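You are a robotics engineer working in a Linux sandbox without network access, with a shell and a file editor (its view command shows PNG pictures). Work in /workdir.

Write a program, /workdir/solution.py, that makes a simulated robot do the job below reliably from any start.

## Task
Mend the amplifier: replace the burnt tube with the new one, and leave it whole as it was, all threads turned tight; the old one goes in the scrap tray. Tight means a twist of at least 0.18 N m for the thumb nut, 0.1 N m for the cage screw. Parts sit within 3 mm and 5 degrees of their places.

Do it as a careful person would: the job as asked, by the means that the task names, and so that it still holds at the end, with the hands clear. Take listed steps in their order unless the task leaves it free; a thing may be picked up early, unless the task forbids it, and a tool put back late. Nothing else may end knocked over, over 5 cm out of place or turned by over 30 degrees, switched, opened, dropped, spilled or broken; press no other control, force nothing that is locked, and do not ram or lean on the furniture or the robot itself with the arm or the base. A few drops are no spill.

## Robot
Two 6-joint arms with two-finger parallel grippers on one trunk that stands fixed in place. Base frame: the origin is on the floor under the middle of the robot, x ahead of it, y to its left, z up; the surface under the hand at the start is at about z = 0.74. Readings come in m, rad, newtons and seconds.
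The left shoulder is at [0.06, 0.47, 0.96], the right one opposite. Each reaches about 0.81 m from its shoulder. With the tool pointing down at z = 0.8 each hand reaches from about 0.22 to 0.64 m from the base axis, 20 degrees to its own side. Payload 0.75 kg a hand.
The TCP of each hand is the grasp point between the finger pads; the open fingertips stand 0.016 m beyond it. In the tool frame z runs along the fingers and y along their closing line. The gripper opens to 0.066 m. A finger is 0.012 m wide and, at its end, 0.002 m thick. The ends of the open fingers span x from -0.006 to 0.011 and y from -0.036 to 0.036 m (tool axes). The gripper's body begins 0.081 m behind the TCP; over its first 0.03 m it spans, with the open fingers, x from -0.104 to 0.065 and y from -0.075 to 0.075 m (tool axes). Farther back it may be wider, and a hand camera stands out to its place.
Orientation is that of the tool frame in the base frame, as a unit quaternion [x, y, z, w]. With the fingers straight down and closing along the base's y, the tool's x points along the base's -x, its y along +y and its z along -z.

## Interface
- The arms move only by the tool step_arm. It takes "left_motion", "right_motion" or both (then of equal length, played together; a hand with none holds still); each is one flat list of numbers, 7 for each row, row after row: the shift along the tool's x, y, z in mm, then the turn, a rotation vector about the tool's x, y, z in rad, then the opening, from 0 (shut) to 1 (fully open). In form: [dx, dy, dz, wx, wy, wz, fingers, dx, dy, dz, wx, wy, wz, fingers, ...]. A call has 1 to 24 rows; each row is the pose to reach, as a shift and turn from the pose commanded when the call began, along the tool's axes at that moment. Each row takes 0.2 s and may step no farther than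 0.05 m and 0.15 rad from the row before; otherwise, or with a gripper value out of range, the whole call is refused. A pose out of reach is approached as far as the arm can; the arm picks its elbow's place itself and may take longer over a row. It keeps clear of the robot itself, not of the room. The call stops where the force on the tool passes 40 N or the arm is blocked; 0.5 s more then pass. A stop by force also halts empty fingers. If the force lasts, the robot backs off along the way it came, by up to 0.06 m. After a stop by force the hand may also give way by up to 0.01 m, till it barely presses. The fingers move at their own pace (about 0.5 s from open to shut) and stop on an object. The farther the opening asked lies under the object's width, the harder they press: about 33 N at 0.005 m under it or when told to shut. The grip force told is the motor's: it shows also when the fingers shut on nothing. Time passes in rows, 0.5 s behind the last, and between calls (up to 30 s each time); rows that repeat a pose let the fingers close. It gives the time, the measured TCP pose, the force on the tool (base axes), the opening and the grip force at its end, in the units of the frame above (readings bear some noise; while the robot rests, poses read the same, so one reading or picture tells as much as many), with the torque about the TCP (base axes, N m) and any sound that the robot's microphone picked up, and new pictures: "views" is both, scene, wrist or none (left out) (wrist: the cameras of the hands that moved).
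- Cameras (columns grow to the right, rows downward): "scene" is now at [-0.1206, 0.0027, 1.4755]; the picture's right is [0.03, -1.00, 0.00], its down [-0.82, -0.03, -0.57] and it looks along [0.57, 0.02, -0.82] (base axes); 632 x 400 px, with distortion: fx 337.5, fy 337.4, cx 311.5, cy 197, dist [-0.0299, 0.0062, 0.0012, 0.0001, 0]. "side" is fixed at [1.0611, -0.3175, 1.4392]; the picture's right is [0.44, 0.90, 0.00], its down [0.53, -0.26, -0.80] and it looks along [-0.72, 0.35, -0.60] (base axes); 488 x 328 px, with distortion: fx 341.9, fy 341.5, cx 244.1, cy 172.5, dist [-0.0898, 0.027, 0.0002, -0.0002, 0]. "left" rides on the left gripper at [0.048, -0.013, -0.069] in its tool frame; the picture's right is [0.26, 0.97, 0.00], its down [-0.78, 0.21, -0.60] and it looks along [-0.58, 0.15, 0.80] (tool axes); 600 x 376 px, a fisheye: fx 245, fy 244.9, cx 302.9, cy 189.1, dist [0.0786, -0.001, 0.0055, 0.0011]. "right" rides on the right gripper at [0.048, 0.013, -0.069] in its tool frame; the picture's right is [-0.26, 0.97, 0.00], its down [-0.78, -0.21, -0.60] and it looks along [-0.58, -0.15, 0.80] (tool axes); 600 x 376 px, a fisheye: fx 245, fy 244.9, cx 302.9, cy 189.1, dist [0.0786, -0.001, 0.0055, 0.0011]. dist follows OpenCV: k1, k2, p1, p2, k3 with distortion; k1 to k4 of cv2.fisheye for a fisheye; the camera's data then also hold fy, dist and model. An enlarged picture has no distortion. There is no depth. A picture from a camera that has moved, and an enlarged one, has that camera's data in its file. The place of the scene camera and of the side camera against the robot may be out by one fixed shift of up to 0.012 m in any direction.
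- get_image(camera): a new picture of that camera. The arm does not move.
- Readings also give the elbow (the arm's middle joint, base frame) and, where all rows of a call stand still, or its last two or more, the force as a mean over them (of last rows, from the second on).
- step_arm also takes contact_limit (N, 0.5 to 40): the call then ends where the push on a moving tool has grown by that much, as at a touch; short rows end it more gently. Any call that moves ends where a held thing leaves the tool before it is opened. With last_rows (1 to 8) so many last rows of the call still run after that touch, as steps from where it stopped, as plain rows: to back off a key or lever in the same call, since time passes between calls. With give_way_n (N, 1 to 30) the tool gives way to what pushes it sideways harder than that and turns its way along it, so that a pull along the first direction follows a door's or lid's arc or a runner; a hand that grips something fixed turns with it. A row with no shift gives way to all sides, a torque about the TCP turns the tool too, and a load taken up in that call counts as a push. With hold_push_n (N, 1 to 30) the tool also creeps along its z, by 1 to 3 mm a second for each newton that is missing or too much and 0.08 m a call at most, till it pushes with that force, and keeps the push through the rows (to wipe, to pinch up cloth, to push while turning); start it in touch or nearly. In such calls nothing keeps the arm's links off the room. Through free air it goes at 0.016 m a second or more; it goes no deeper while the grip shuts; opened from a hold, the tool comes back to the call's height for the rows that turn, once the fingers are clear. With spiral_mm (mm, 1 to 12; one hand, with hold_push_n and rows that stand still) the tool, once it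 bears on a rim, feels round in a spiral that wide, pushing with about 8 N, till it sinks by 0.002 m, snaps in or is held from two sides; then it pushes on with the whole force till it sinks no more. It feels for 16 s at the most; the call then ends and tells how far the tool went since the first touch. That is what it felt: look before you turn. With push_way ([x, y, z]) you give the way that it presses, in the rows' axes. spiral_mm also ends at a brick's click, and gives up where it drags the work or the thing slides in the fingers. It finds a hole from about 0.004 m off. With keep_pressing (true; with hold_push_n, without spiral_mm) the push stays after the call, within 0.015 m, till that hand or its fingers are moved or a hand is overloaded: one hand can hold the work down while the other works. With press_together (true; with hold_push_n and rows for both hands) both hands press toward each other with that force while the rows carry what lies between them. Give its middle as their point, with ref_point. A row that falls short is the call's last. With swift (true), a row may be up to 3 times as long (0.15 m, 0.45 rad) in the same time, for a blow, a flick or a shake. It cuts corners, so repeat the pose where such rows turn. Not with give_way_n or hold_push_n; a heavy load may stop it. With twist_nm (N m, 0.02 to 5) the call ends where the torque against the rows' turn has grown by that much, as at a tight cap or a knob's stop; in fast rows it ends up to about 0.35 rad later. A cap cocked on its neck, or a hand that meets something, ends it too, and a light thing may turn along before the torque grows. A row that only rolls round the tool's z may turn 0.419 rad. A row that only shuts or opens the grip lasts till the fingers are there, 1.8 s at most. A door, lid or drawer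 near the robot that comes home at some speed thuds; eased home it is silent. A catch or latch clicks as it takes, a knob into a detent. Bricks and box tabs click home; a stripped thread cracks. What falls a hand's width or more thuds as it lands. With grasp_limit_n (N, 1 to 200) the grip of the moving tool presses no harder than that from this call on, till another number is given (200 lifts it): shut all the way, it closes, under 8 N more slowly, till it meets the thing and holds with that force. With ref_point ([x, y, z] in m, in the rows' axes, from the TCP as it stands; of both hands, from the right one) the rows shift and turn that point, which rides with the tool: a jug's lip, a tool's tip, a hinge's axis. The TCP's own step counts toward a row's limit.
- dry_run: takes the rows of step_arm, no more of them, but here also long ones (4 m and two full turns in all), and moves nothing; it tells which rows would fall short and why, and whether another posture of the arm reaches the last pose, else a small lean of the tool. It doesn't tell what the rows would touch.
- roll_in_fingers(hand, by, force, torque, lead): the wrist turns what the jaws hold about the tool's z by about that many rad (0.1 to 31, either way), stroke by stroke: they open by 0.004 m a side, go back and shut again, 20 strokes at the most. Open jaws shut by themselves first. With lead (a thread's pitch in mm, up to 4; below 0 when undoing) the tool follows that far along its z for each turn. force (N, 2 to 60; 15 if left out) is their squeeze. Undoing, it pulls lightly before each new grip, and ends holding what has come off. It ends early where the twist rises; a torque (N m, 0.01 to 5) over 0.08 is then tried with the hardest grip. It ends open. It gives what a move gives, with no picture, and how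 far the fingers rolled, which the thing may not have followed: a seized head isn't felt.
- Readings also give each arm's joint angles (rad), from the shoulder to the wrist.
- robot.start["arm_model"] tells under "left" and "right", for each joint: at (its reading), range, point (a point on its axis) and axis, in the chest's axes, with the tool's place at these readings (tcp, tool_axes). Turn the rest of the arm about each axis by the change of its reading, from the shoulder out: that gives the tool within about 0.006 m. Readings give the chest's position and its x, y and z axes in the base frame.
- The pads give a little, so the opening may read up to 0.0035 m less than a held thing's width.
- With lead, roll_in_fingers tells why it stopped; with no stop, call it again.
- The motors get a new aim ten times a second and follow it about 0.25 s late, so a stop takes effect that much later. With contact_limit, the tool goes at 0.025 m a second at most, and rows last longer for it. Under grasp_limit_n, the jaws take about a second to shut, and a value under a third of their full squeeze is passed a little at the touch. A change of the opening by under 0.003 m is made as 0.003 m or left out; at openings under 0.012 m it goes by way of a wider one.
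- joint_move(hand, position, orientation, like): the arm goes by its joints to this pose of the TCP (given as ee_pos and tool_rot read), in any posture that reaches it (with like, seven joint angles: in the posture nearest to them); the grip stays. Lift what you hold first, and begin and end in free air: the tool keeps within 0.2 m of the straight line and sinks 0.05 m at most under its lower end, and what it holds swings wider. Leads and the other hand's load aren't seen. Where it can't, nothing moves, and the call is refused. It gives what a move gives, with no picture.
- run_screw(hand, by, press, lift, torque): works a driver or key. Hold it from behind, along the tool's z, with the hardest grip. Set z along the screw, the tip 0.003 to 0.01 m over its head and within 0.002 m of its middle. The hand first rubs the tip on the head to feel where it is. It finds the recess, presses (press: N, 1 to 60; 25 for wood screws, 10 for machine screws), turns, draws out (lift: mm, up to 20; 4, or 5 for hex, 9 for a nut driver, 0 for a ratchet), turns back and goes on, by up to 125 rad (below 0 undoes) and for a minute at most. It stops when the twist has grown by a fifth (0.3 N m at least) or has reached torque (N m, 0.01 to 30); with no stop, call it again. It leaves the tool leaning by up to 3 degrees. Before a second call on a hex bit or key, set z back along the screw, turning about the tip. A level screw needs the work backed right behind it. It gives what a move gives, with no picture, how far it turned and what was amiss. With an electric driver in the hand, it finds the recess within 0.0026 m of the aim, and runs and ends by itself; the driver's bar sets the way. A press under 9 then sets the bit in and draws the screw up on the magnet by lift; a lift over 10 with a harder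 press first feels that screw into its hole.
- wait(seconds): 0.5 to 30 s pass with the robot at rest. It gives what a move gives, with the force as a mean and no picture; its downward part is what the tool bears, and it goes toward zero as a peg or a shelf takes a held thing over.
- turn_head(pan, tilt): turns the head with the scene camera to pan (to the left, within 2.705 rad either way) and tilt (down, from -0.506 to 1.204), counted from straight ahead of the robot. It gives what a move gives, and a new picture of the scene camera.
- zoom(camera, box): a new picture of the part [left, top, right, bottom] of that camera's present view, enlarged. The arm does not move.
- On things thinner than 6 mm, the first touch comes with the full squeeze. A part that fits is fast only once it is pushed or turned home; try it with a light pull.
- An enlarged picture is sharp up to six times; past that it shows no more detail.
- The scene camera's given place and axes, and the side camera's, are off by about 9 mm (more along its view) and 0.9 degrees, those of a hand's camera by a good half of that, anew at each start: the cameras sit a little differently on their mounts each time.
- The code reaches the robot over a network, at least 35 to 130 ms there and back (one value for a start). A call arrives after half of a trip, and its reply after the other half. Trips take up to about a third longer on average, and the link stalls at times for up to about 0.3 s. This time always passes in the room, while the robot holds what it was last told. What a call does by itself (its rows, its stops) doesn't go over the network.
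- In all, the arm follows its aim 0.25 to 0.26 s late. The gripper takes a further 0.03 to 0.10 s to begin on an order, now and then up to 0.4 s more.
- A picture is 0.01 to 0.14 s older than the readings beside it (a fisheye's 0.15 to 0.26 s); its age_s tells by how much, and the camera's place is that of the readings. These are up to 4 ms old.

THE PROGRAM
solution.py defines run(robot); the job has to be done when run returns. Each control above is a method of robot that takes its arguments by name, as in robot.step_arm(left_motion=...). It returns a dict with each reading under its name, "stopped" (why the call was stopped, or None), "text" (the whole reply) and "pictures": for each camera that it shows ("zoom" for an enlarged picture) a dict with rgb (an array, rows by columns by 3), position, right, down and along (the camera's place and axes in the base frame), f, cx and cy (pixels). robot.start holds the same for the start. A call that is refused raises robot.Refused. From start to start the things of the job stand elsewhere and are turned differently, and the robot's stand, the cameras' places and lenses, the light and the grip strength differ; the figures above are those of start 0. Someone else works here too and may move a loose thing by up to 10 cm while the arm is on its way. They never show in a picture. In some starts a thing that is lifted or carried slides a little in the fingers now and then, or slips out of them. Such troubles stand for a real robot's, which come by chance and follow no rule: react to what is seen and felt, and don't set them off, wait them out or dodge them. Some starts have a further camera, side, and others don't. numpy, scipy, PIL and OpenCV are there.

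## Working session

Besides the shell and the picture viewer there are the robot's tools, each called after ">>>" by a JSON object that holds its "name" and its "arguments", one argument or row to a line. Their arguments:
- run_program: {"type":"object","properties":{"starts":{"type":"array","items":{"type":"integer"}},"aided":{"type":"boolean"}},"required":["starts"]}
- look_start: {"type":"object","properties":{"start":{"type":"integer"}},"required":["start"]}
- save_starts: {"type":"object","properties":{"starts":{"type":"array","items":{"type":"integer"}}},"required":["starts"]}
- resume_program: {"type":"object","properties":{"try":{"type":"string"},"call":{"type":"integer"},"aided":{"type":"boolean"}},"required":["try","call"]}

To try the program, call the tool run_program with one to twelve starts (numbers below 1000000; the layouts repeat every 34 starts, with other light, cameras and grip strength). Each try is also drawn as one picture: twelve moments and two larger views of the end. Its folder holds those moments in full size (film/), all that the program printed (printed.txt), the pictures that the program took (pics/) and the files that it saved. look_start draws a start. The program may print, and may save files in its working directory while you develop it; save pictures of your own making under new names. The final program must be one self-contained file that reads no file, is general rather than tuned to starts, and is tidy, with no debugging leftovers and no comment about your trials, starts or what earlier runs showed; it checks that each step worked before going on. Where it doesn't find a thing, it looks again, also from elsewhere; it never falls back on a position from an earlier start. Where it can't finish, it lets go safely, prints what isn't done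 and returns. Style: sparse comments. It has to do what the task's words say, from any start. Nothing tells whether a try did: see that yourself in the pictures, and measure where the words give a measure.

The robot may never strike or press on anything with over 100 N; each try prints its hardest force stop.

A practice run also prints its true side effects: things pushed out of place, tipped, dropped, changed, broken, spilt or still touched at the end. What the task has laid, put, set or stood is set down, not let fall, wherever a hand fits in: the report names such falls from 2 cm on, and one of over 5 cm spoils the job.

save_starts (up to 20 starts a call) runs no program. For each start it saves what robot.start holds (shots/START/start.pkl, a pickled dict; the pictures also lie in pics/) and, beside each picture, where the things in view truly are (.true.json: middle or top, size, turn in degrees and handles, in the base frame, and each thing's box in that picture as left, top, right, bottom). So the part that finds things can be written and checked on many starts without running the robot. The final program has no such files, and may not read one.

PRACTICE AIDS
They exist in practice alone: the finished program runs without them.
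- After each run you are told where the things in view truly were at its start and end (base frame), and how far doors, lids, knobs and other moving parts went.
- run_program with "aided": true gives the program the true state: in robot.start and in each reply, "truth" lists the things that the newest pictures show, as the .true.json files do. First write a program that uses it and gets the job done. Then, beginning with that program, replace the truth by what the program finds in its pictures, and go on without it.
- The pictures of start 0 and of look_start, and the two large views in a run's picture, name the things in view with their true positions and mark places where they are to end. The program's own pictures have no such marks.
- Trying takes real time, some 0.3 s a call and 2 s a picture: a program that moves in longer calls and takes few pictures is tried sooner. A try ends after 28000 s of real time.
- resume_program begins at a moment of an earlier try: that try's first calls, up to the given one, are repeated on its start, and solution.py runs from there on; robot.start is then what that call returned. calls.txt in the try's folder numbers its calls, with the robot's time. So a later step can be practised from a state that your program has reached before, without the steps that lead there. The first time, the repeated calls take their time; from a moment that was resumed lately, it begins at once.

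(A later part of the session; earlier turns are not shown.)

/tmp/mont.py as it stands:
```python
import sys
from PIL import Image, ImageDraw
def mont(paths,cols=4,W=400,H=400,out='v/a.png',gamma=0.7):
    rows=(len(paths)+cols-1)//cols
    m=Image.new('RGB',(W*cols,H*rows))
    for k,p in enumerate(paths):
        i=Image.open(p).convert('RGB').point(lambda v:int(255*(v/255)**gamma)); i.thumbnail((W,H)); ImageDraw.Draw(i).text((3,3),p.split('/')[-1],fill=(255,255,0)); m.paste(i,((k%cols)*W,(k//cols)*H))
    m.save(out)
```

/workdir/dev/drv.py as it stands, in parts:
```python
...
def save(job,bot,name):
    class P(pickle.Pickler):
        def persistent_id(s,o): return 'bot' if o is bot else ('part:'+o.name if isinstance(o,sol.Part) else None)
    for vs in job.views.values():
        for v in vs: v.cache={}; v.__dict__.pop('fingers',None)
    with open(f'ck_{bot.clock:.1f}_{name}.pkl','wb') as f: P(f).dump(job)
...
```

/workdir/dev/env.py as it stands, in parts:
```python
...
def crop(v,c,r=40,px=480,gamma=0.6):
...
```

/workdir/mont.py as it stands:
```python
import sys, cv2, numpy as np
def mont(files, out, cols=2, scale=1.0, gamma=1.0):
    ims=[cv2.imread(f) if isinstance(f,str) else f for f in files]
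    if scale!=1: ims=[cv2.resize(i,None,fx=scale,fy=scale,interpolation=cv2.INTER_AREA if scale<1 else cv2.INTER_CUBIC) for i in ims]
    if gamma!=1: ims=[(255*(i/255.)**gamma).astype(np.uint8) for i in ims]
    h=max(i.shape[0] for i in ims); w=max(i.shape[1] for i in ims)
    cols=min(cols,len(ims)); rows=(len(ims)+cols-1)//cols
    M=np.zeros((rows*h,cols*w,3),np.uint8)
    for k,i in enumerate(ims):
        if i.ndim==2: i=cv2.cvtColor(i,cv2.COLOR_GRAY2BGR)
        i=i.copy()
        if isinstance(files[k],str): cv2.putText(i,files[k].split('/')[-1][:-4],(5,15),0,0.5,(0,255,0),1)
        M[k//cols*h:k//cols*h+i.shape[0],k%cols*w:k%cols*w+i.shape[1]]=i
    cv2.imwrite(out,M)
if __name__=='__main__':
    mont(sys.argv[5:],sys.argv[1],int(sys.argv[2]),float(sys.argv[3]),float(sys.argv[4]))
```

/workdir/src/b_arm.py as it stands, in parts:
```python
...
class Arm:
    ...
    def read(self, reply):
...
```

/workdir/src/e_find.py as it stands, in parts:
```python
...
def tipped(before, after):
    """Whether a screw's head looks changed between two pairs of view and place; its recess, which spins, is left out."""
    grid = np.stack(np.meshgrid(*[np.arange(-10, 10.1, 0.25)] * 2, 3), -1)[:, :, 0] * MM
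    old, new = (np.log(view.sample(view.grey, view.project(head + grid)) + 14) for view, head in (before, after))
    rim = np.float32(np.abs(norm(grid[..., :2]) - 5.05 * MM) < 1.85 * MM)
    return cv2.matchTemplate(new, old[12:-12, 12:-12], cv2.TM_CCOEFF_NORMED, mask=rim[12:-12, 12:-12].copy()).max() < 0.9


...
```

```bash
cd /workdir; sed -n 415,592p src/g_job.py; sed -n 1,20p src/g_job.py
```

```text
    # ------------------------------------------------------------ the cage

    def front_view(self, cage):
        corners = apply(self.head_error @ cage, [(x, y, z) for x in (-0.126, 0.126) for y, z in ((-0.051, -0.124), (-0.051, 0), (0.03, 0))])
        return self.cell.zoom(None, corners, 0.04 if self.holes is None else 0.025).without(self.head_error)

    def end_view(self, cage):
        arm = self.right
        pose = arm.leaned(self.amp[arm] @ END_VIEW, 0.5)
        if norm((pose - arm.pose)[:3, 3]) > 0.04:
            arm.set_grip(OPEN)
            arm.travel(pose, HIGH + 0.03, hold=2)
        corners = apply(cage, [(x, y, z) for y in (-0.051, 0.051) for x, z in ((0.126, -0.124), (0.126, 0), (-0.126, 0))])
        return self.cell.zoom(arm, corners, 0.02).without(self.end_error)

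    def note_seat(self):
        """Learn where the head's and the right hand's camera see the seated cage and its screws."""
        amp = self.amp[self.left]
        self.rest(self.left)
        view = self.end_view(amp)
        cage = fit(cage_frame_shape, self.amp[self.right], [view], (7, 7, 7), (2, 1, 2), 0.6)[0]
        self.end_error = fit(cage_face_shape, cage, [view], (2, 2, 2), (1, 1, 1), 0.3)[0] @ inv(amp)
        self.rest(self.right)
        for _ in range(2):
            view = self.front_view(amp)
            cage = seated_cage(amp, view)
            if cage is None:
                self.cell.turn_head(0.05, -0.04)
                raise Trouble('the head camera does not make out the cage')
            note('seat', screw_heads(cage, view)[1], gap(amp, cage) * 1000)
            self.head_error, self.holes = self.head_error @ cage @ inv(amp), apply(amp @ inv(cage), screw_heads(cage, view)[0])

    def see_cage(self, closely=True):
        """Correct the held cage's place in the fingers from its front and, for depth, from its end."""
        arm = self.left
        cage = arm.pose @ arm.held
        views = ([self.end_view(cage)] if closely else []) + [self.front_view(cage)]
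        cage, merit = held_cage(cage, views[-1])
        if closely:
            cage = fit(cage_frame_shape, cage, views, (2, 7, 7), (2.5, 1, 1.5), 0.6)[0]
            cage = fit(cage_face_shape, cage, views, (2, 2, 2), (1, 1, 1), 0.3)[0]
        if merit > 0.95:
            arm.held = inv(arm.pose) @ cage
        self.front, self.heads = views[-1], screw_heads(arm.pose @ arm.held, views[-1])[0]
        note('heads', round(merit, 2), ((self.heads - self.holes) @ self.amp[arm][:3, :3] * 1000).round(1).tolist(), np.degrees(gap(cage, self.amp[arm])[3:]).round(1))
        return arm.pose @ arm.held

    def lift_cage(self):
        arm, amp = self.left, self.amp[self.left]
        self.rest(self.right)
        grips = [shift(0, 0, 0.022) @ frame(rot(-Y * lean) @ DOWN) for lean in np.arange(0, 0.85, 0.02)]
        self.grips[CAGE] = next((g for g in grips if arm.bend(moved(amp @ g, Z * 0.145)) > 0.75), grips[-1])
        self.grasp(arm, amp @ self.grips[CAGE], amp, CAGE.grip, 0.026, 0.024, 2 * MM)
        seated, arm.load = arm.pose, Z * 3.0
        arm.go(moved(seated, Z * 0.018), step=0.004, hold=1)
        rises = apply(self.see_cage(False), [post[:3, 3] for post in POSTS])[:, 2] - amp[2, 3]
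        note('rises', rises * 1000)
        if rises.min() < 0.009:
            arm.go(seated, step=0.004)
            arm.let_go(CAGE.grip + 0.02)
            for post in np.flatnonzero(rises < 0.009):
                self.undo_screw(post, 1.0)
            raise Trouble('the cage was held down')
        arm.go(*[moved(seated, Z * up - 0.004 * amp[:3, 1]) for up in (0.04, 0.145)], step=0.012)

    def screws_enter(self, goal):
        """Lower the cage till its screws' tips are in the posts; if one misses and tips over, lift it off again."""
        arm, hanging = self.left, [(self.front, head) for head in self.heads]
        for up in (0.009, 0.0075, 0.006, 0.0045, 0.002):
            arm.lower(moved(goal, Z * up), point=arm.held[:3, 3])
            self.see_cage()
            note('tipped', [tipped(before, (self.front, head)) for before, head in zip(hanging, self.heads)])
            if any(tipped(before, (self.front, head)) for before, head in zip(hanging, self.heads)):
                break
            if (self.heads - self.holes)[:, 2].max() < 0.0075:
                return True
        arm.go(moved(arm.pose, Z * 0.012), step=0.004)
        self.see_cage()
        # A screw that has caught in its thread holds the cage down.
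        return (self.heads - self.holes)[:, 2].min() < 0.008

    def line_up_cage(self):
        """Lower the cage in steps till its screws have entered their posts; tells the hand's pose at the seat."""
        arm, amp = self.left, self.amp[self.left]
        self.see_cage()
        goal = amp @ inv(arm.held)
        for attempt in range(12):
            arm.hover(moved(goal, Z * 0.022), point=arm.held[:3, 3], within=1.0 * MM, upright=0.25)
            for up, within in ((0.017, 2.0), (0.0125, 1.0)):
                arm.lower(moved(goal, Z * up), point=arm.held[:3, 3])
                tilt = gap(self.see_cage(), amp)[3:5]
                off = self.holes - self.heads
                if off[:, 2].max() > -0.0065:
                    return goal
                if max(norm(off[:, :2]).max(), 0.11 * norm(tilt)) > (within + 0.1 * attempt) * MM:
                    yaw = (off[1] - off[0]) @ amp[:3, 1] / (2 * SCREW_SPAN)
                    goal = nudged(goal @ arm.held, 0.7 * np.r_[off.mean(0) + Z * up, tilt, yaw]) @ inv(arm.held)
                    break
            else:
                if self.screws_enter(goal):
                    break
        return goal

    def cage_on(self):
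        arm, amp = self.left, self.amp[self.left]
        self.rest(self.right)
        self.obtain(CAGE)
        over = lambda up: amp @ shift(0, -0.0045, up) @ inv(arm.held)
        arm.load, (top, *across) = Z * 3.0, self.cage_way(over(0))
        arm.go(top, step=0.02)
        arm.go(*across, over(0.145), step=0.02, hold=2)
        self.see_cage(False)
        arm.bias = np.zeros(3)
        arm.go(over(0.145), over(0.035), step=0.012, hold=2)
        goal = self.line_up_cage()
        for attempt in range(6):
            if attempt % 3 == 2:
                arm.feel_in()
            else:
                arm.lower(goal, 0.004, arm.held[:3, 3])
            if (self.see_cage() - amp)[2, 3] < 0.003:
                arm.let_go(CAGE.grip + 0.02)
                return self.rest(self.right)
            if attempt % 3 != 1:
                arm.go(amp @ shift(0, 0, 0.008) @ inv(arm.held), step=0.003, hold=1)
                goal = amp @ inv(arm.held)
        raise Trouble('the cage does not go down on its pins')

    # ------------------------------------------------------------ the nut and the bar

    def lift_nut(self):
        arm, amp = self.left, self.amp[self.left]
        arm.set_grip(0.045)
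        rise = self.threads[NUT].rise if NUT in self.threads else 0.0
        nut = self.look_round(arm, nut_shape, amp @ STUD @ shift(0, 0, rise), 16, 0.016)
        if nut is None:
            raise Trouble('the thumb nut is not in sight')
        self.deck = moved(amp, (self.tight.setdefault(NUT, nut) - amp @ STUD)[:3, 3] * [1, 1, 0])
        thread = self.threads[NUT] = Thread(arm, (self.deck @ STUD)[:3, 3], NUT.grip, 0.016, rise)
        arm.set_grip(thread.opening)
        arm.hover(thread.pose(arm.q[5], 0.02 + rise), within=1.5 * MM)
        thread.undo(TURNS + 0.3 - rise / PITCH)
        for _ in range(4):
            thread.take(0.0, 0.003)
            if self.pull_off_stud(NUT, flat_pose(*thread.seat + Z * thread.rise, heading(-arm.pose[:, 0]))):
                return
            thread.undo(1)
        raise Trouble('the thumb nut does not come off')

    def nut_on(self):
        self.put_over_stud(NUT, 0.008)
        self.left.set_grip(self.threads[NUT].opening)

    def do_nut(self):
        arm, thread = self.left, self.threads[NUT]
        arm.set_grip(thread.opening)
        if arm.height() > thread.seat[2] + 0.02:
            arm.travel(thread.pose(0, 0.03), HIGH)
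        thread.do_up(0.2)
        self.check_rise(thread, nut_shape, self.tight[NUT], 0.0)

    def bar_grip(self):
        grips = [shift(0, 0, -0.010) @ frame(rot(-Y * lean) @ DOWN) @ shift(-2 * MM, 0, -TIP) for lean in np.arange(0, 0.6, 0.02)]
        return next((g for g in grips if self.left.bend(moved(self.deck @ STUD @ g, Z * 0.045)) > 0.5), grips[-1])

    def lift_bar(self):
        arm, bar = self.left, self.deck @ STUD
        self.grasp(arm, bar @ self.bar_grip(), bar, BAR.grip, 0.014, 0.012)
        if not self.pull_off_stud(BAR, bar):
            arm.let_go(BAR.grip + 0.012)
            raise Trouble('the retainer bar does not come off')

    def bar_on(self):
        self.put_over_stud(BAR, 0.017)
        self.left.let_go(BAR.grip + 0.012)

    # ------------------------------------------------------------ the tubes



# ---------------------------------------------------------------- the job

# Left-hand poses (x, y, yaw) for a look over the table; the right hand mirrors them.
SURVEY_POSES = [(0.44, 0.42, -2.2), (0.44, 0.24, -1.2), (0.30, 0.10, -2.4), (0.26, 0.12, -0.9), (0.27, 0.26, -0.3), (0.27, 0.42, 0.5)]
HIGH = 0.98
ROBOT = box(shift(0, 0, TABLE), (310, 1200, 280), (0, 0, 0))
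SCREW, GLASS, BASE = 0.011, 0.026, 0.033
SPARE = {True: 0.016, False: 0.028}  # how much wider than a part the fingers open, for its usual grip and for others
END_VIEW = frame(rot(Y * 0.35) @ down(np.pi), (0.22, -0.02, 0.05))

# Where a tube changes hands, and the tool's poses on it: over its top, and across its base.
MEETING = frame(rot(-X * np.pi / 4), (0.28, 0, 1.0))
END_GRIP = frame(DOWN, Z * 0.046) @ shift(-0.003, 0, -TIP)
PADS = np.array([0.0023, 0, 0.005])
SIDE_GRIP = frame(np.c_[Z, X, Y], Z * 0.009) @ shift(*-PADS)
TUBE_POINTS = np.vstack([ring(radius, z, count=12)[:, :3] for radius, z in ((4, -14), (10, -10), (16.5, 0), (16.5, 18), (13, 61), (9, 70), (0, 74))])
```

```bash
cd /workdir; for s in 646 647 650; do echo == $s; ls runs/102_start$s/pics | grep png | sed 's/.png//; s/_zoom/z/; s/_left/L/; s/_right/R/; s/_scene/S/' | sort -n | awk '$1+0>430' | tr '\n' ' ' | cut -c1-2300; echo; done; rm -f v/a.png; python - <<'E'
exec(open('/tmp/mont.py').read())
import glob
fs=sorted(glob.glob('runs/102_start647/pics/*_left.png'),key=lambda p:int(p.split('/')[-1].split('_')[0]))
print([f.split('/')[-1][:3] for f in fs][-80:])
mont(fs[-66:-60]+fs[-3:],cols=3,W=520,H=326)
E
```

```text
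== 646
433z 435z 437z 439z 443z 445z 455z 457z 470z 472z 474z 484z 486z 488z 491z 493z 495z 507z 512z 515L 517L 519L 529z 532z 538z 543L 545L 547L 554z 556z 565z 627z 629z 631z 634z 638L 640L 642L 653z 657z 658z 665z 666z 668z 669z 673z 674z 676z 677z 680z 681z 683z 684z 686z 687z 689z 690z 693z 694z 697z 698z 703z 704z 706z 707z 709z 710z 712z 713z 715z 716z 718z 719z 726z 727z 729z 730z 733z 734z 736z 737z 739z 740z 742z 743z 745z 746z 748z 749z 752z 753z 756z 757z 766z 768z 770z 838z 840z 842z 846z 848z 850z 878z 880z 882z 907z 909z 911z 936z 938z 940z 964z 966z 968z 975z 977z 979z 1004z 1006z 1008z 1033z 1035z 1037z 1067z 1069z 1071z 1096z 1098z 1100z 1107z 1109z 1111z 1137z 1139z 1141z 1165z 1167z 1169z 1196z 1198z 1200z 1224z 1226z 1228z 1235z 1237z 1239z 1269z 1271z 1273z 1303z 1305z 1307z 1331z 1334z 1336z 1366z 1368z 1370z 1377z 1379z 1381z 1406z 1408z 1410z 1435z 1437z 1439z 1463z 1465z 1467z 1491z 1493z 1495z 1502z 1504z 1507z 1534z 1536z 1538z 1565z 1567z 1569z 1594z 1596z 1598z 1625z 1627z 1629z 

== 647
435L 437L 439L 443L 445L 447L 451L 453L 455L 459L 461L 463L 467L 469L 471L 477L 479L 482L 486L 488L 490L 494L 496L 498L 502L 504L 506L 512L 514L 516L 520L 522L 524L 529L 531L 533L 537L 539L 541L 547L 549L 551L 555L 557L 559L 563L 565L 567L 572L 574L 576L 582L 584L 586L 590L 592L 594L 598L 600L 602L 606L 608L 610L 

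== 650
431R 432z 449z 451z 454z 462z 464z 466z 468z 470z 472z 481z 486z 490L 492L 494L 503z 506z 511z 519L 521L 523L 531z 534z 538z 599z 601z 603z 606z 610L 612L 614L 625z 629z 630z 634z 635z 637z 638z 643z 644z 646z 647z 649z 650z 652z 653z 655z 656z 658z 659z 662z 663z 665z 666z 669z 670z 672z 673z 676z 677z 679z 680z 682z 683z 686z 687z 690z 691z 693z 694z 697z 698z 700z 701z 703z 704z 706z 707z 710z 711z 713z 714z 716z 717z 719z 720z 722z 723z 725z 726z 729z 730z 732z 733z 736z 737z 739z 740z 742z 743z 745z 746z 748z 749z 752z 753z 756z 757z 759z 760z 762z 763z 765z 766z 768z 769z 773z 774z 776z 777z 780z 781z 784z 785z 787z 788z 796z 801z 802z 808z 809z 811z 812z 815z 816z 818z 819z 821z 822z 824z 825z 827z 828z 830z 831z 833z 834z 836z 837z 840z 841z 845z 846z 848z 849z 851z 852z 854z 855z 857z 858z 860z 861z 863z 864z 866z 867z 870z 871z 873z 874z 877z 878z 880z 881z 884z 885z 887z 888z 890z 891z 893z 894z 896z 897z 899z 900z 903z 904z 906z 907z 910z 911z 914z 915z 917z 918z 920z 921z 923z 924z 927z 928z 931z 932z 934z 935z 937z 938z 940z 941z 943z 944z 946z 947z 950z 951z 953z 954z 956z 957z 964z 966z 968z 993z 995z 997z 1021z 1023z 1025z 1050z 1052z 1054z 1078z 1080z 1082z 1089z 1091z 1093z 1118z 1120z 1122z 1146z 1148z 1150z 1174z 1176z 1179z 1203z 1205z 1207z 1214z 1216z 1218z 1242z 1244z 1246z 1271z 1273z 1275z 1299z 1301z 1303z 1328z 1330z 1332z 1339z 1341z 1343z 1367z 1369z 1371z 1395z 1397z 1399z 1424z 1426z 1428z 1452z 1454z 1456z 1463z 1465z 1467z 1491z 1494z 1496z 1520z 1522z 1524z 1548z 1550z 1552z 1576z 1578z 1580z 1588z 1590z 1592z 1616z 1618z 1620z 1644z 1646z 1648z 1672z 1674z 1676z 1701z 1703z 1705z 

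['015', '019', '022', '026', '031', '035', '038', '042', '045', '049', '052', '298', '300', '302', '415', '417', '419', '435', '437', '439', '443', '445', '447', '451', '453', '455', '459', '461', '463', '467', '469', '471', '477', '479', '482', '486', '488', '490', '494', '496', '498', '502', '504', '506', '512', '514', '516', '520', '522', '524', '529', '531', '533', '537', '539', '541', '547', '549', '551', '555', '557', '559', '563', '565', '567', '572', '574', '576', '582', '584', '586', '590', '592', '594', '598', '600', '602', '606', '608', '610']
```

View /workdir/v/a.png

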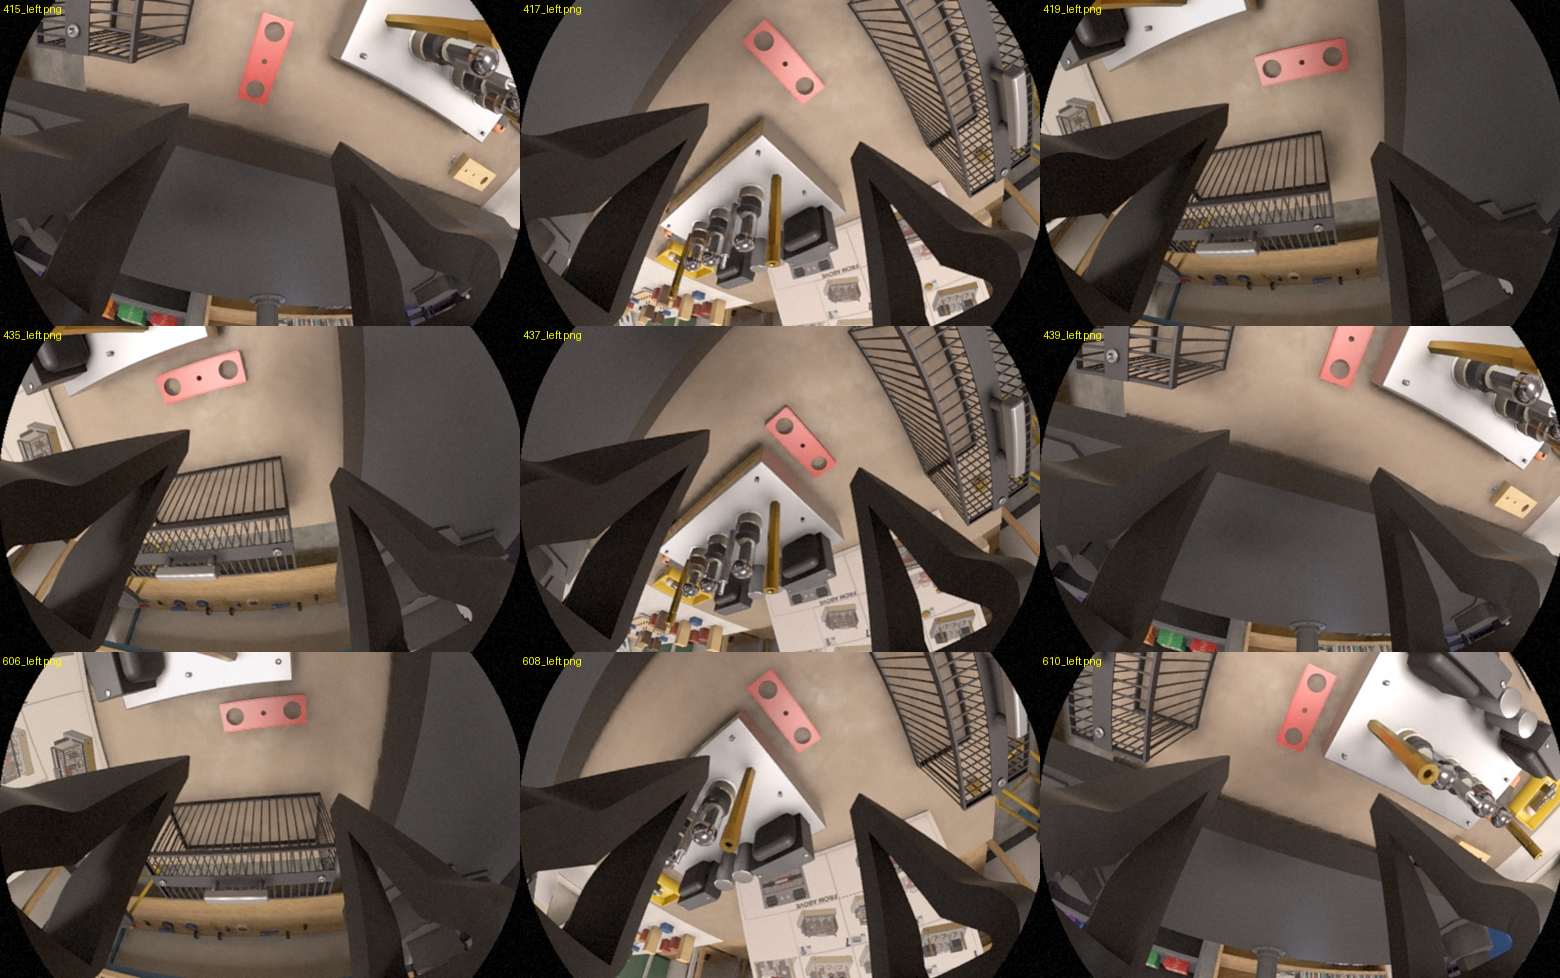

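```bash
cd /workdir; rm -f v/a.png; python - <<'E'
from PIL import Image, ImageDraw
import json,glob,os
def strip(run,nums,out='v/a.png',cols=3):
    ims=[]
    for n in nums:
        i=Image.open(f'{run}/pics/{n}_zoom.png').convert('RGB').point(lambda v:int(255*(v/255)**0.65))
        w,h=i.size; i=i.crop((0,0,w,int(h*0.45))); ImageDraw.Draw(i).text((3,3),str(n),fill=(255,255,0)); ims.append(i)
    W=max(i.size[0] for i in ims); H=max(i.size[1] for i in ims)
    m=Image.new('RGB',(W*cols,H*((len(ims)+cols-1)//cols)))
    for k,i in enumerate(ims): m.paste(i,((k%cols)*W,(k//cols)*H))
    print(m.size); m.save(out)
strip('runs/102_start646',[653,658,666,669,674,677,681,684,687,690,694,698,704,707,710,713,716,719,727,730,734,737,740,743,746,749,753])
E
awk '$1>=595 && $1<=705' runs/102_start646/calls.txt | awk '{printf "%s:%s%s ", $1, $2, substr($4,1,1)}'
```

```text
(1896, 1602)
595:1029.4s 596:1030.4s 597:1033.5s 598:1039.3s 599:1040.5s 600:1040.6z 601:1044.0s 602:1044.8s 603:1048.2s 604:1048.4z 605:1048.5z 606:1050.6s 607:1052.7s 608:1054.7s 609:1056.8s 610:1058.8s 611:1059.8s 612:1059.9z 613:1060.1z 614:1061.6s 615:1061.7z 616:1061.8z 617:1064.1s 618:1066.2s 619:1067.4s 620:1067.5z 621:1067.6z 622:1069.1s 623:1069.3z 624:1069.4z 625:1071.7s 626:1072.9s 627:1073.0z 628:1073.2z 629:1074.6s 630:1074.8z 631:1074.9z 632:1076.4s 633:1076.5z 634:1076.6z 635:1078.0s 636:1078.1z 637:1078.2z 638:1080.0s 639:1080.0z 640:1080.2z 641:1082.3s 642:1083.7s 643:1083.8z 644:1084.0z 645:1086.2s 646:1088.2s 647:1090.2s 648:1091.5s 649:1091.5z 650:1091.7z 651:1093.1s 652:1093.2z 653:1093.3z 654:1094.8s 655:1094.9z 656:1095.0z 657:1096.2s 658:1096.4z 659:1096.5z 660:1097.8s 661:1097.9z 662:1098.0z 663:1099.4s 664:1099.5z 665:1099.7z 666:1101.7s 667:1103.7s 668:1105.7s 669:1107.7s 670:1109.8s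 671:1111.0s 672:1111.1z 673:1111.2z 674:1112.6s 675:1112.7z 676:1112.8z 677:1115.1s 678:1116.3s 679:1116.4z 680:1116.5z 681:1118.0s 682:1118.1z 683:1118.2z 684:1119.6s 685:1119.7z 686:1119.8z 687:1121.1s 688:1121.2z 689:1121.3z 690:1123.0s 691:1123.1z 692:1123.2z 693:1127.5s 694:1127.6z 695:1127.7z 696:1129.5s 697:1132.1s 698:1132.2z 699:1132.4z 700:1138.3s 701:1138.4z 702:1138.5z 703:1140.5s 704:1141.9s 705:1145.2s 
```

View /workdir/v/a.png

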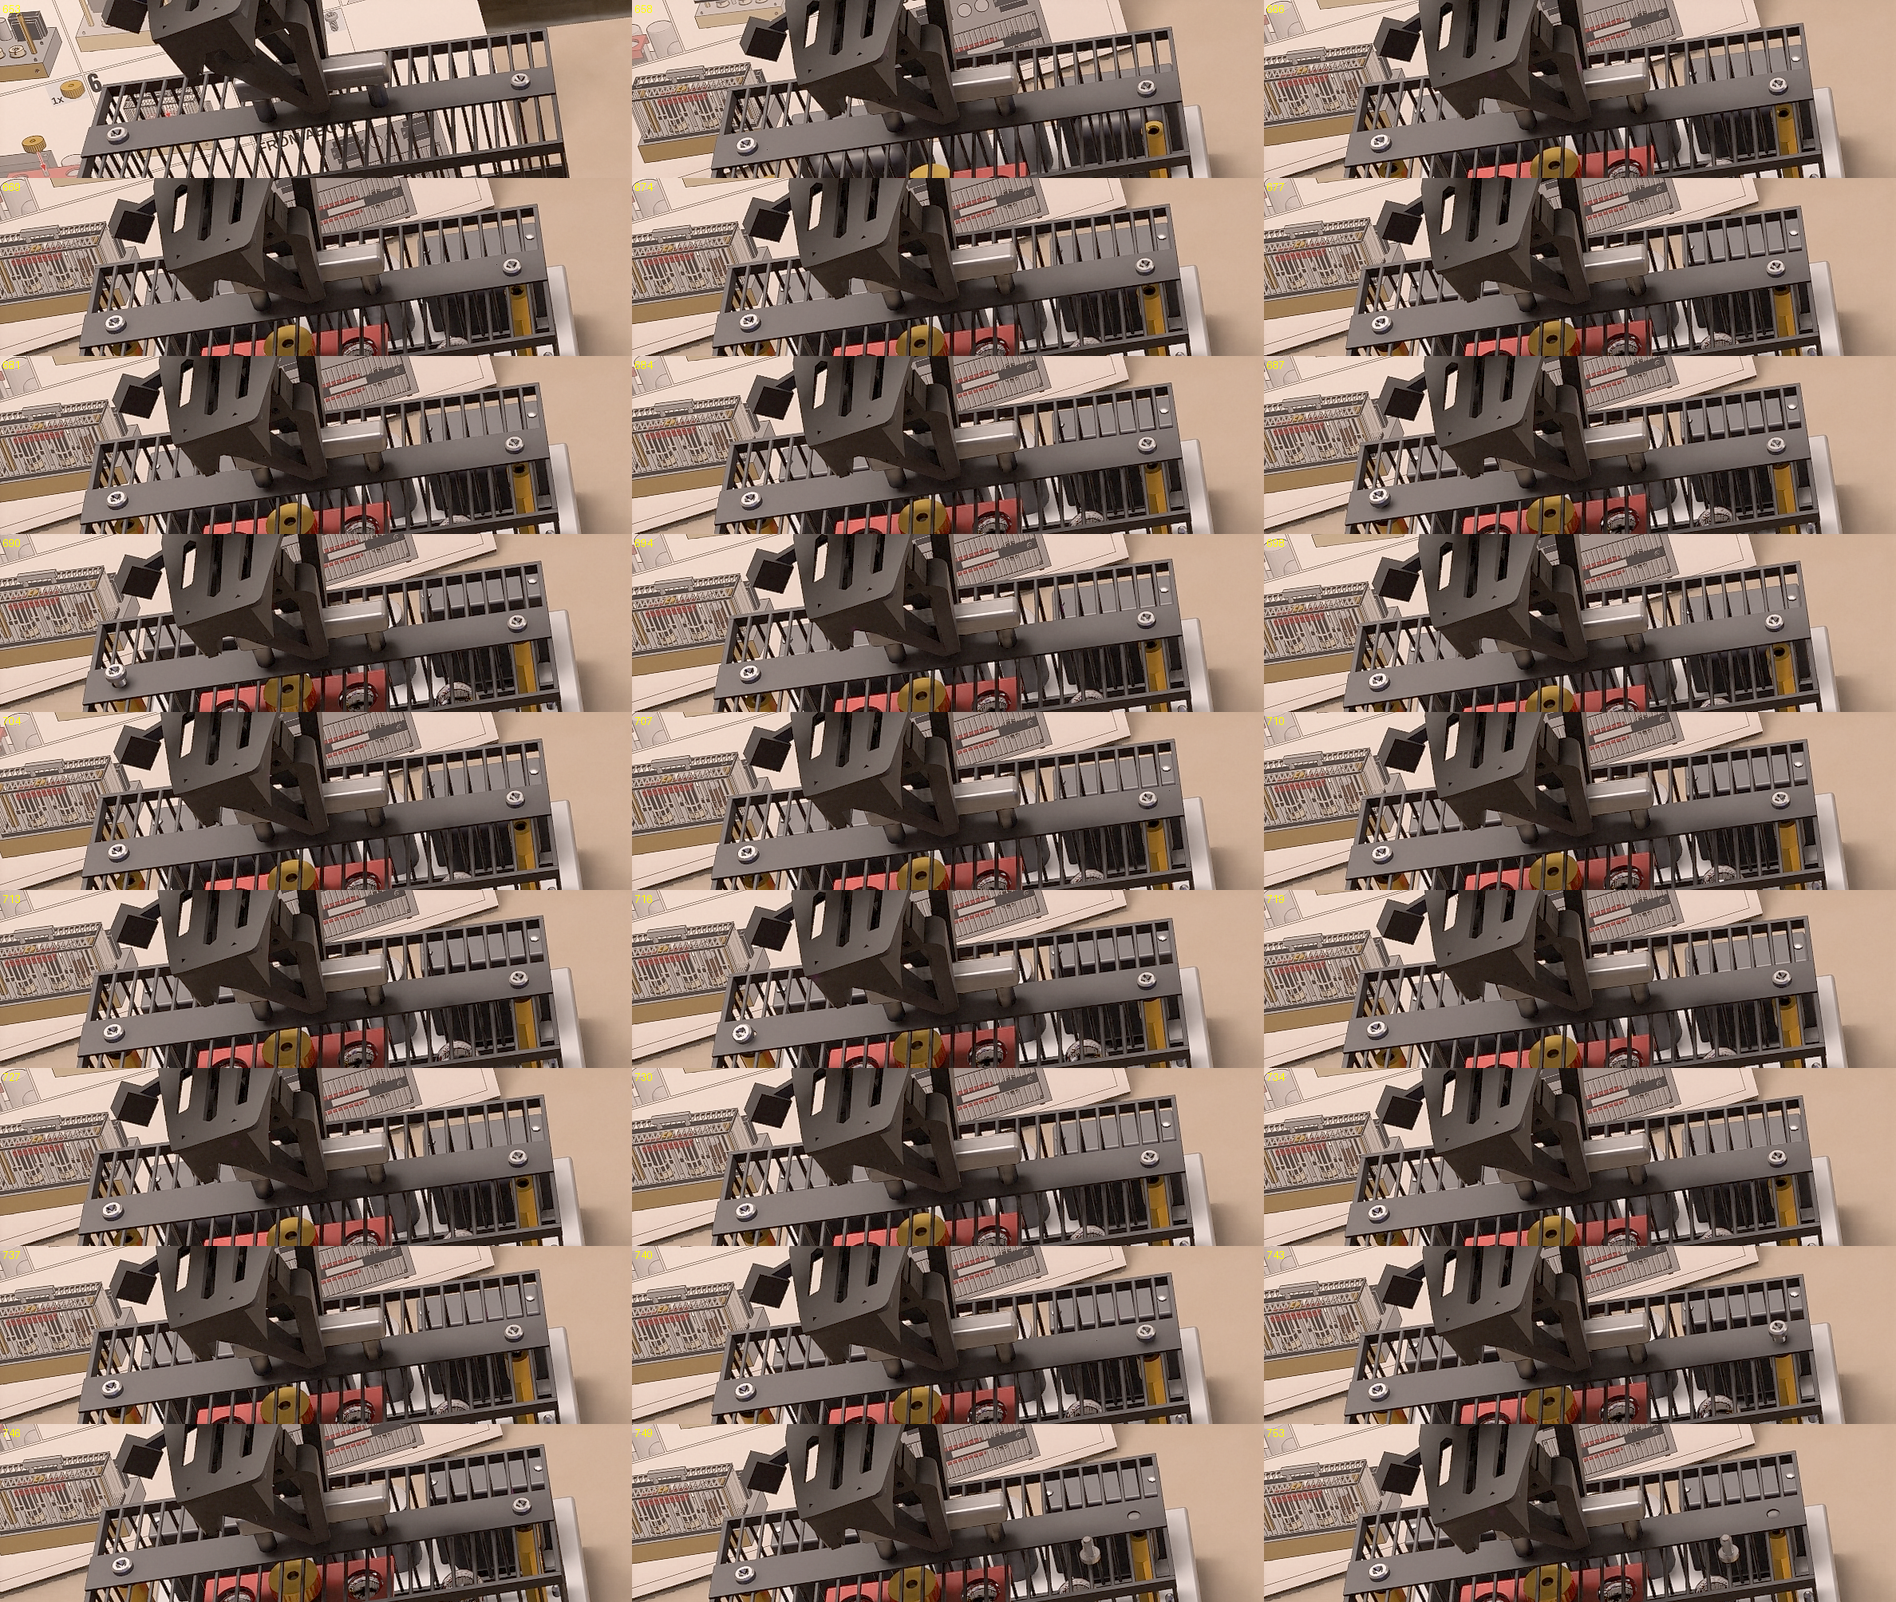

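```bash
cd /workdir; rm -f v/a.png; cat >> /tmp/mont.py <<'E'
def strip(run,nums,out='v/a.png',cols=3,part=0.45):
    ims=[]
    for n in nums:
        i=Image.open(f'{run}/pics/{n}_zoom.png').convert('RGB').point(lambda v:int(255*(v/255)**0.65))
        w,h=i.size; i=i.crop((0,0,w,int(h*part))); ImageDraw.Draw(i).text((3,3),str(n),fill=(255,255,0)); ims.append(i)
    W=max(i.size[0] for i in ims); H=max(i.size[1] for i in ims)
    m=Image.new('RGB',(W*cols,H*((len(ims)+cols-1)//cols)))
    for k,i in enumerate(ims): m.paste(i,((k%cols)*W,(k//cols)*H))
    print(m.size); m.save(out)
E
python - <<'E'
exec(open('/tmp/mont.py').read())
mont([f'runs/102_start650/pics/{n}_zoom.png' for n in (656,659,763,769,777,788,944,947,954,957,956,964,966,968,993,1701)],cols=4,W=470,H=300)
E
awk '$1>=565 && $1<=910' runs/102_start650/calls.txt | awk '$4!="zoom"{printf "%.0f%s ", $2, substr($4,1,1)} $4=="zoom"{printf "z"}'
```

```text
1018d 1019s 1023s 1024s 1026s 1027s 1031s 1037s 1039s z1043s 1044s 1049s zz1051s 1053s 1054s zz1056s zz1059s 1061s 1063s 1064s zz1066s zz1067s zz1069s zz1070s zz1072s zz1074s 1076s zz1077s zz1080s 1081s zz1083s zz1085s 1086s zz1088s zz1089s zz1091s zz1094s 1095s zz1096s zz1099s 1100s zz1101s zz1103s zz1105s zz1107s 1108s zz1110s zz1111s zz1113s zz1114s zz1116s zz1118s 1119s zz1121s zz1123s 1124s zz1126s zz1127s zz1129s zz1130s zz1133s 1134s zz1136s 1137s zz1139s zz1141s zz1142s zz1147s zz1148s 1151s zz1165s zz1168s 1170s zz1172s 1174s zz1190s zz1192s 1193s 1194s 1196s 1200s 1202s 1205s z1208s 1209s 1214s zz1215s 1216j 1218s 1220s 1221s zz1223s zz1225s 1226s zz1228s zz1230s zz1231s zz1232s zz1234s zz1235s zz1237s zz1239s 1240s zz1242s 1244s 1246s zz1247s zz1249s zz1250s zz1252s zz1253s zz1254s zz1256s zz1258s 1260s zz1261s zz1264s 1265s zz1266s zz1269s 1270s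 zz1271s zz1273s zz1274s zz1276s zz1277s zz1278s zz1280s zz1282s 1284s zz1286s 1287s zz1289s zz1290s zz1292s zz1294s 1296s zz1298s 1299s zz1301s zz1302s zz1304s zz1305s zz1307s zz1309s 1310s zz1312s zz1314s zz1316s 1317s 1322s 1323s 1324s 1328s z1330s 
```

View /workdir/v/a.png

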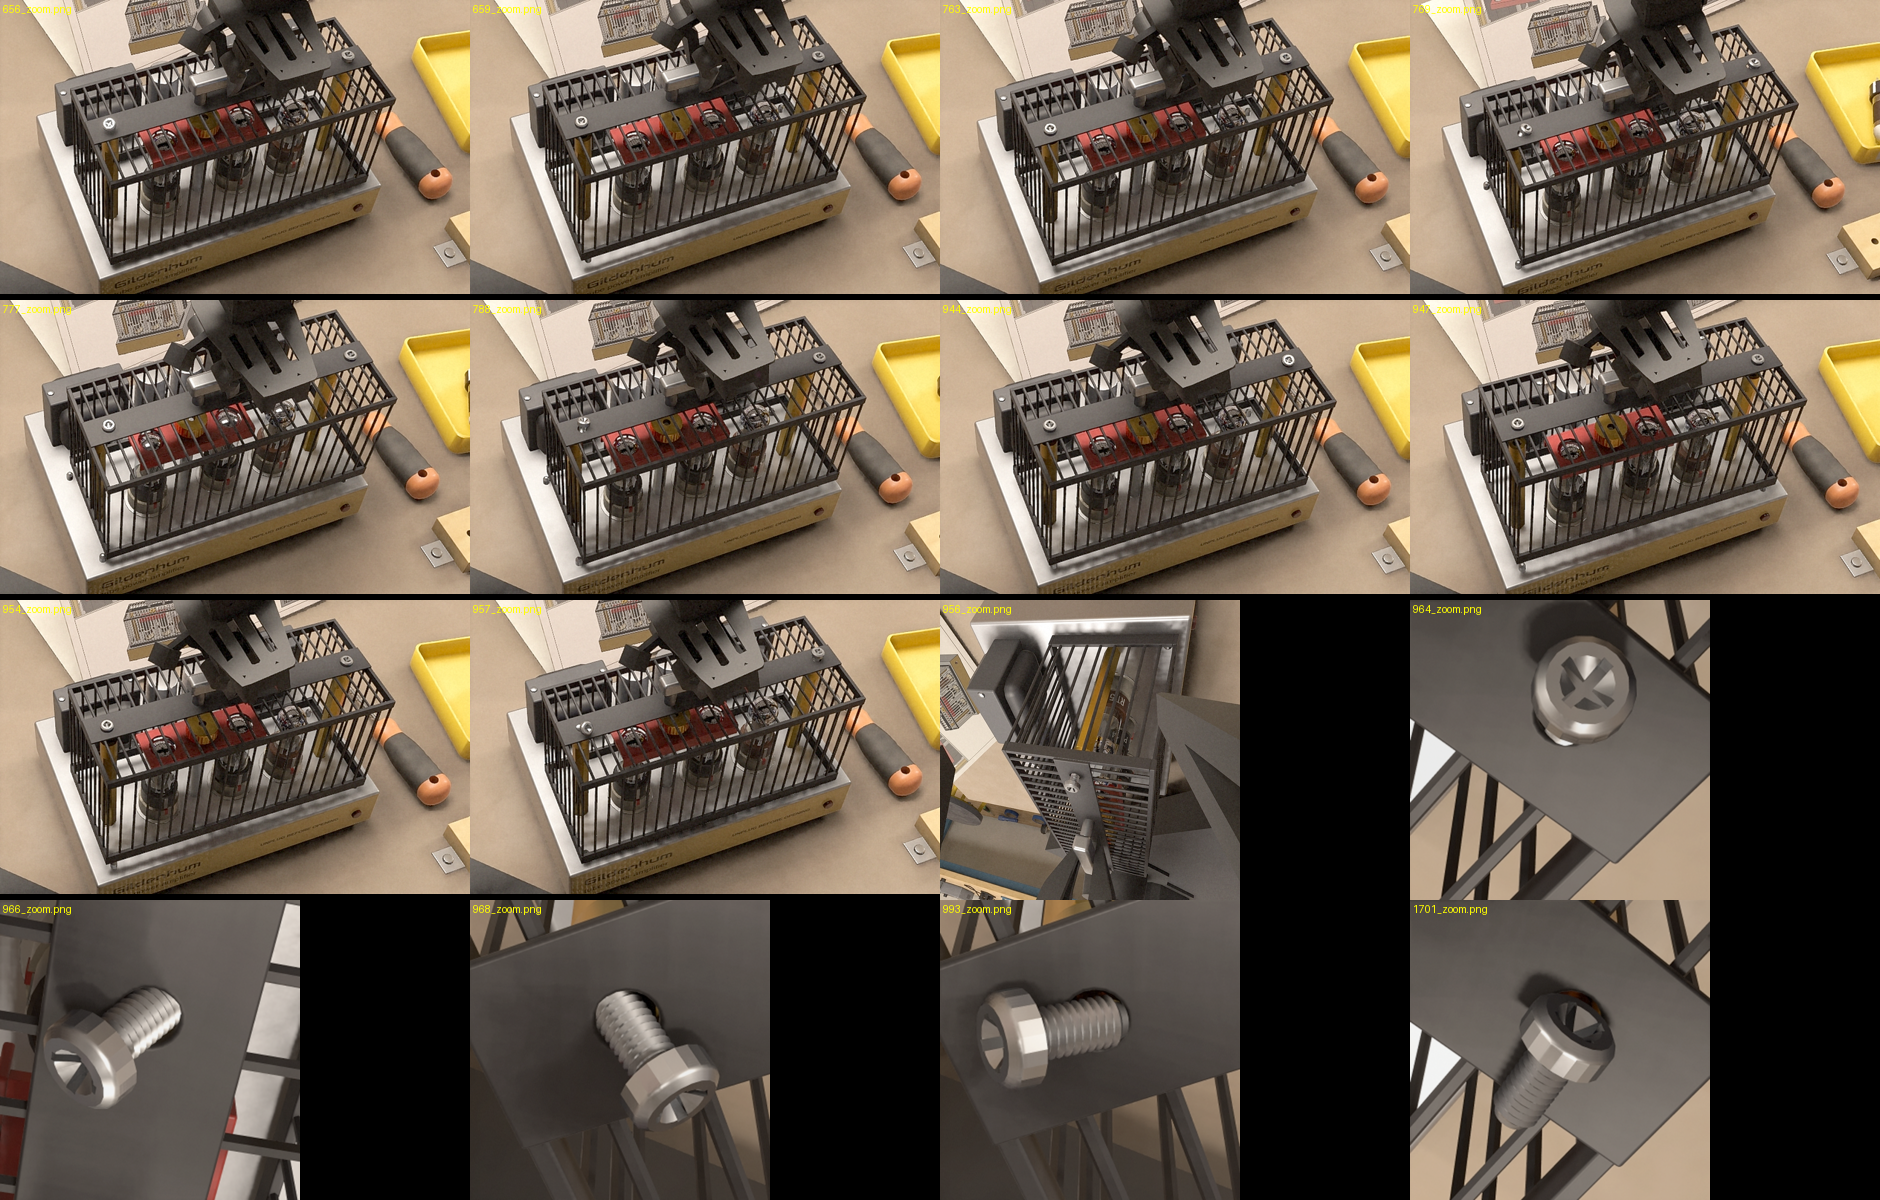

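```bash
cd /workdir; grep -n "^def screw_heads" -A22 src/e_find.py | cut -c1-190; grep -n "^def tipped" -A14 src/e_find.py | cut -c1-190;  grep -n "^def held_cage" -A14 src/e_find.py | cut -c1-190; grep -n "^def screw_shape" -A8 src/d_parts.py | cut -c1-190; grep -n "^POSTS\|^SCREW_SPAN\|^STRAP\|^BAR\|^NUT\|^CAGE\|^TIP " src/*.py | cut -c1-220; python - <<'E'
import glob,re,ast
for f in sorted(glob.glob('runs/0[89]*/log.txt')):
    L=open(f).read().split('===== cageon')
    if len(L)<2: continue
    t=L[1].split('=====')[0]
    print(f.split('/')[1][:3]+'_'+f.split('/')[1][-3:], t.count('hover<line_up_cage') , t.count('# heads'), len(re.findall(r'# tipped.*True',t)), 'T' if 'TROUBLE' in t else '', 'S' if 'stand_up' in L[1] else '', end='| ')
E
```

```text
58:def screw_heads(cage, view, reach=3.5):
59-    """Where the heads that lie on the cage's strap are, and the merits of their fits."""
60-    poses, merits = zip(*(fit(head_shape, cage @ post, [view], (reach, reach, 0), grain=0.4) for post in POSTS))
61-    return np.array(poses)[:, :3, 3], merits
62-
63-
64-def tipped(before, after):
65-    """Whether a screw's head looks changed between two pairs of view and place; its recess, which spins, is left out."""
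66-    grid = np.stack(np.meshgrid(*[np.arange(-10, 10.1, 0.25)] * 2, 3), -1)[:, :, 0] * MM
67-    old, new = (np.log(view.sample(view.grey, view.project(head + grid)) + 14) for view, head in (before, after))
68-    rim = np.float32(np.abs(norm(grid[..., :2]) - 5.05 * MM) < 1.85 * MM)
69-    return cv2.matchTemplate(new, old[12:-12, 12:-12], cv2.TM_CCOEFF_NORMED, mask=rim[12:-12, 12:-12].copy()).max() < 0.9
70-
71-
72-def seated_cage(guess, view):
73-    """The cage on the amplifier in one picture of its front, or None; the span of its screw heads tells the depth."""
74-    poses, found = [guess @ shift(x, y, 0) for x, y in product(np.linspace(-0.049, 0.049, 15), repeat=2)], []
75-    poses = [guess, find_cage([view], STRAP)[0]] + sorted(poses, key=lambda M: -sum(screw_heads(M, view, 5)[1]))[:10]
76-    for pose in [M for M in poses if M is not None]:
77-        for reach in (6, 5, 3.5):
78-            heads = screw_heads(pose, view, reach)[0]
79-            heads = view.eye + (heads - view.eye) * 2 * SCREW_SPAN / norm(heads[1] - heads[0])
80-            pose = flat_pose(*heads.mean(0), heading(heads[1] - heads[0]))
64:def tipped(before, after):
65-    """Whether a screw's head looks changed between two pairs of view and place; its recess, which spins, is left out."""
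66-    grid = np.stack(np.meshgrid(*[np.arange(-10, 10.1, 0.25)] * 2, 3), -1)[:, :, 0] * MM
67-    old, new = (np.log(view.sample(view.grey, view.project(head + grid)) + 14) for view, head in (before, after))
68-    rim = np.float32(np.abs(norm(grid[..., :2]) - 5.05 * MM) < 1.85 * MM)
69-    return cv2.matchTemplate(new, old[12:-12, 12:-12], cv2.TM_CCOEFF_NORMED, mask=rim[12:-12, 12:-12].copy()).max() < 0.9
70-
71-
72-def seated_cage(guess, view):
73-    """The cage on the amplifier in one picture of its front, or None; the span of its screw heads tells the depth."""
74-    poses, found = [guess @ shift(x, y, 0) for x, y in product(np.linspace(-0.049, 0.049, 15), repeat=2)], []
75-    poses = [guess, find_cage([view], STRAP)[0]] + sorted(poses, key=lambda M: -sum(screw_heads(M, view, 5)[1]))[:10]
76-    for pose in [M for M in poses if M is not None]:
77-        for reach in (6, 5, 3.5):
78-            heads = screw_heads(pose, view, reach)[0]
87:def held_cage(guess, view):
88-    """The cage near a guess in a picture of its front, and how well its screw heads agree.
89-
90-    Bars and rims repeat, so the bright heads tell which is which.
91-    """
92-    found = []
93-    for step in (0, 1, -1, 2, -2, 3, -3):
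94-        pose = fit(cage_frame_shape, guess @ shift(0, 0, step * 0.008), [view], (14, 0, 6), (0, 6, 0), 0.7)[0]
95-        pose = fit(cage_face_shape, pose, [view], (BARS / 2, 0, 2), (0, 1, 0), 0.6)[0]
96-        found += [(sum(screw_heads(M, view)[1]), M) for M in (pose @ shift(k * BARS * MM, 0, 0) for k in range(-2, 3))]
97-        merit, best = max(found, key=lambda pair: pair[0] - 6 * norm((pair[1] - guess)[:3, 3]))
98-        if merit > 1.15:
99-            break
100-    return fit(cage_face_shape, best, [view], (2, 0, 2), (0.6, 1, 1), 0.4)[0], merit
101-
16:def screw_shape(eye):
17-    """A screw's head, with its underside at z = 0."""
18-    return np.vstack([ring(4.1, 4.0), ring(5.5, 2.6, LIGHT, facing=eye)])
19-
20-
21-def head_shape(eye):
22-    """The bright top of a screw's head, from afar."""
23-    return ring(5, 3, LIGHT)
24-
src/a_geom.py:131:TIP = 0.0162
src/d_parts.py:6:STRAP = 0.92
src/d_parts.py:7:SCREW_SPAN = 0.108
src/d_parts.py:8:BARS = 11.3  # mm between the cage's bars
src/d_parts.py:11:POSTS = [shift(side * SCREW_SPAN, 0, 0) for side in (-1, 1)]
src/d_parts.py:127:CAGE = Part('cage', cage_shape, (252, 102, 154), 0.124, 0.014, 0.038, 0.22, 0.33)
src/d_parts.py:128:NUT = Part('thumb nut', nut_shape, (27, 27, 16), 0.0, 0.027, 0.05, 0.09, 0.42)
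src/d_parts.py:129:BAR = Part('retainer bar', bar_shape, (106, 36, 12), 0.012, 0.037, 0.04, 0.08, 0.27)
080_344 9 15 0  | 080_351 4 9 0  | 080_352 10 12 0  | 080_355 16 13 0  | 080_358 18 15 0  | 080_360 5 9 0  | 080_364 5 13 0  | 081_351 6 12 0 T | 081_367 5 11 0  | 081_373 4 11 0  | 081_414 3 10 0  | 081_421 2 11 0  | 081_424 10 15 1  | 081_425 17 10 0  | 081_427 9 13 0  | 088_442 3 9 0  | 088_443 7 11 0  | 088_450 14 14 0  | 088_451 27 19 0  S| 088_452 54 36 1  | 088_453 0 0 0 T | 088_457 13 9 0  | 088_460 14 13 0  | 088_467 6 11 0  | 088_473 6 10 0  | 088_490 0 0 0 T | 089_511 16 11 0  | 089_514 3 10 0  | 089_518 16 13 0  | 089_519 5 12 0  | 089_521 34 19 0  | 089_524 2 9 0  | 089_525 15 11 0  | 089_531 6 10 0  | 089_537 41 13 0 T | 089_541 8 16 0  | 089_555 4 12 0  | 090_560 4 11 0  | 090_561 5 12 0  | 090_562 30 24 0  | 090_564 8 13 0  | 090_565 3 10 0  | 090_571 4 11 0  | 090_575 3 11 0  | 090_582 4 12 0  | 090_586 8 10 0  | 090_589 44 44 2  S| 090_592 8 8 0  | 090_593 4 9 0  | 093_595 13 14 0  | 093_596 33 20 0  | 093_597 13 15 0  | 093_599 4 10 0  | 093_616 6 12 0  | 093_620 4 11 0  | 093_623 50 22 1 T S| 093_626 8 11 0  | 093_627 11 14 0  | 093_630 4 12 0  | 
```

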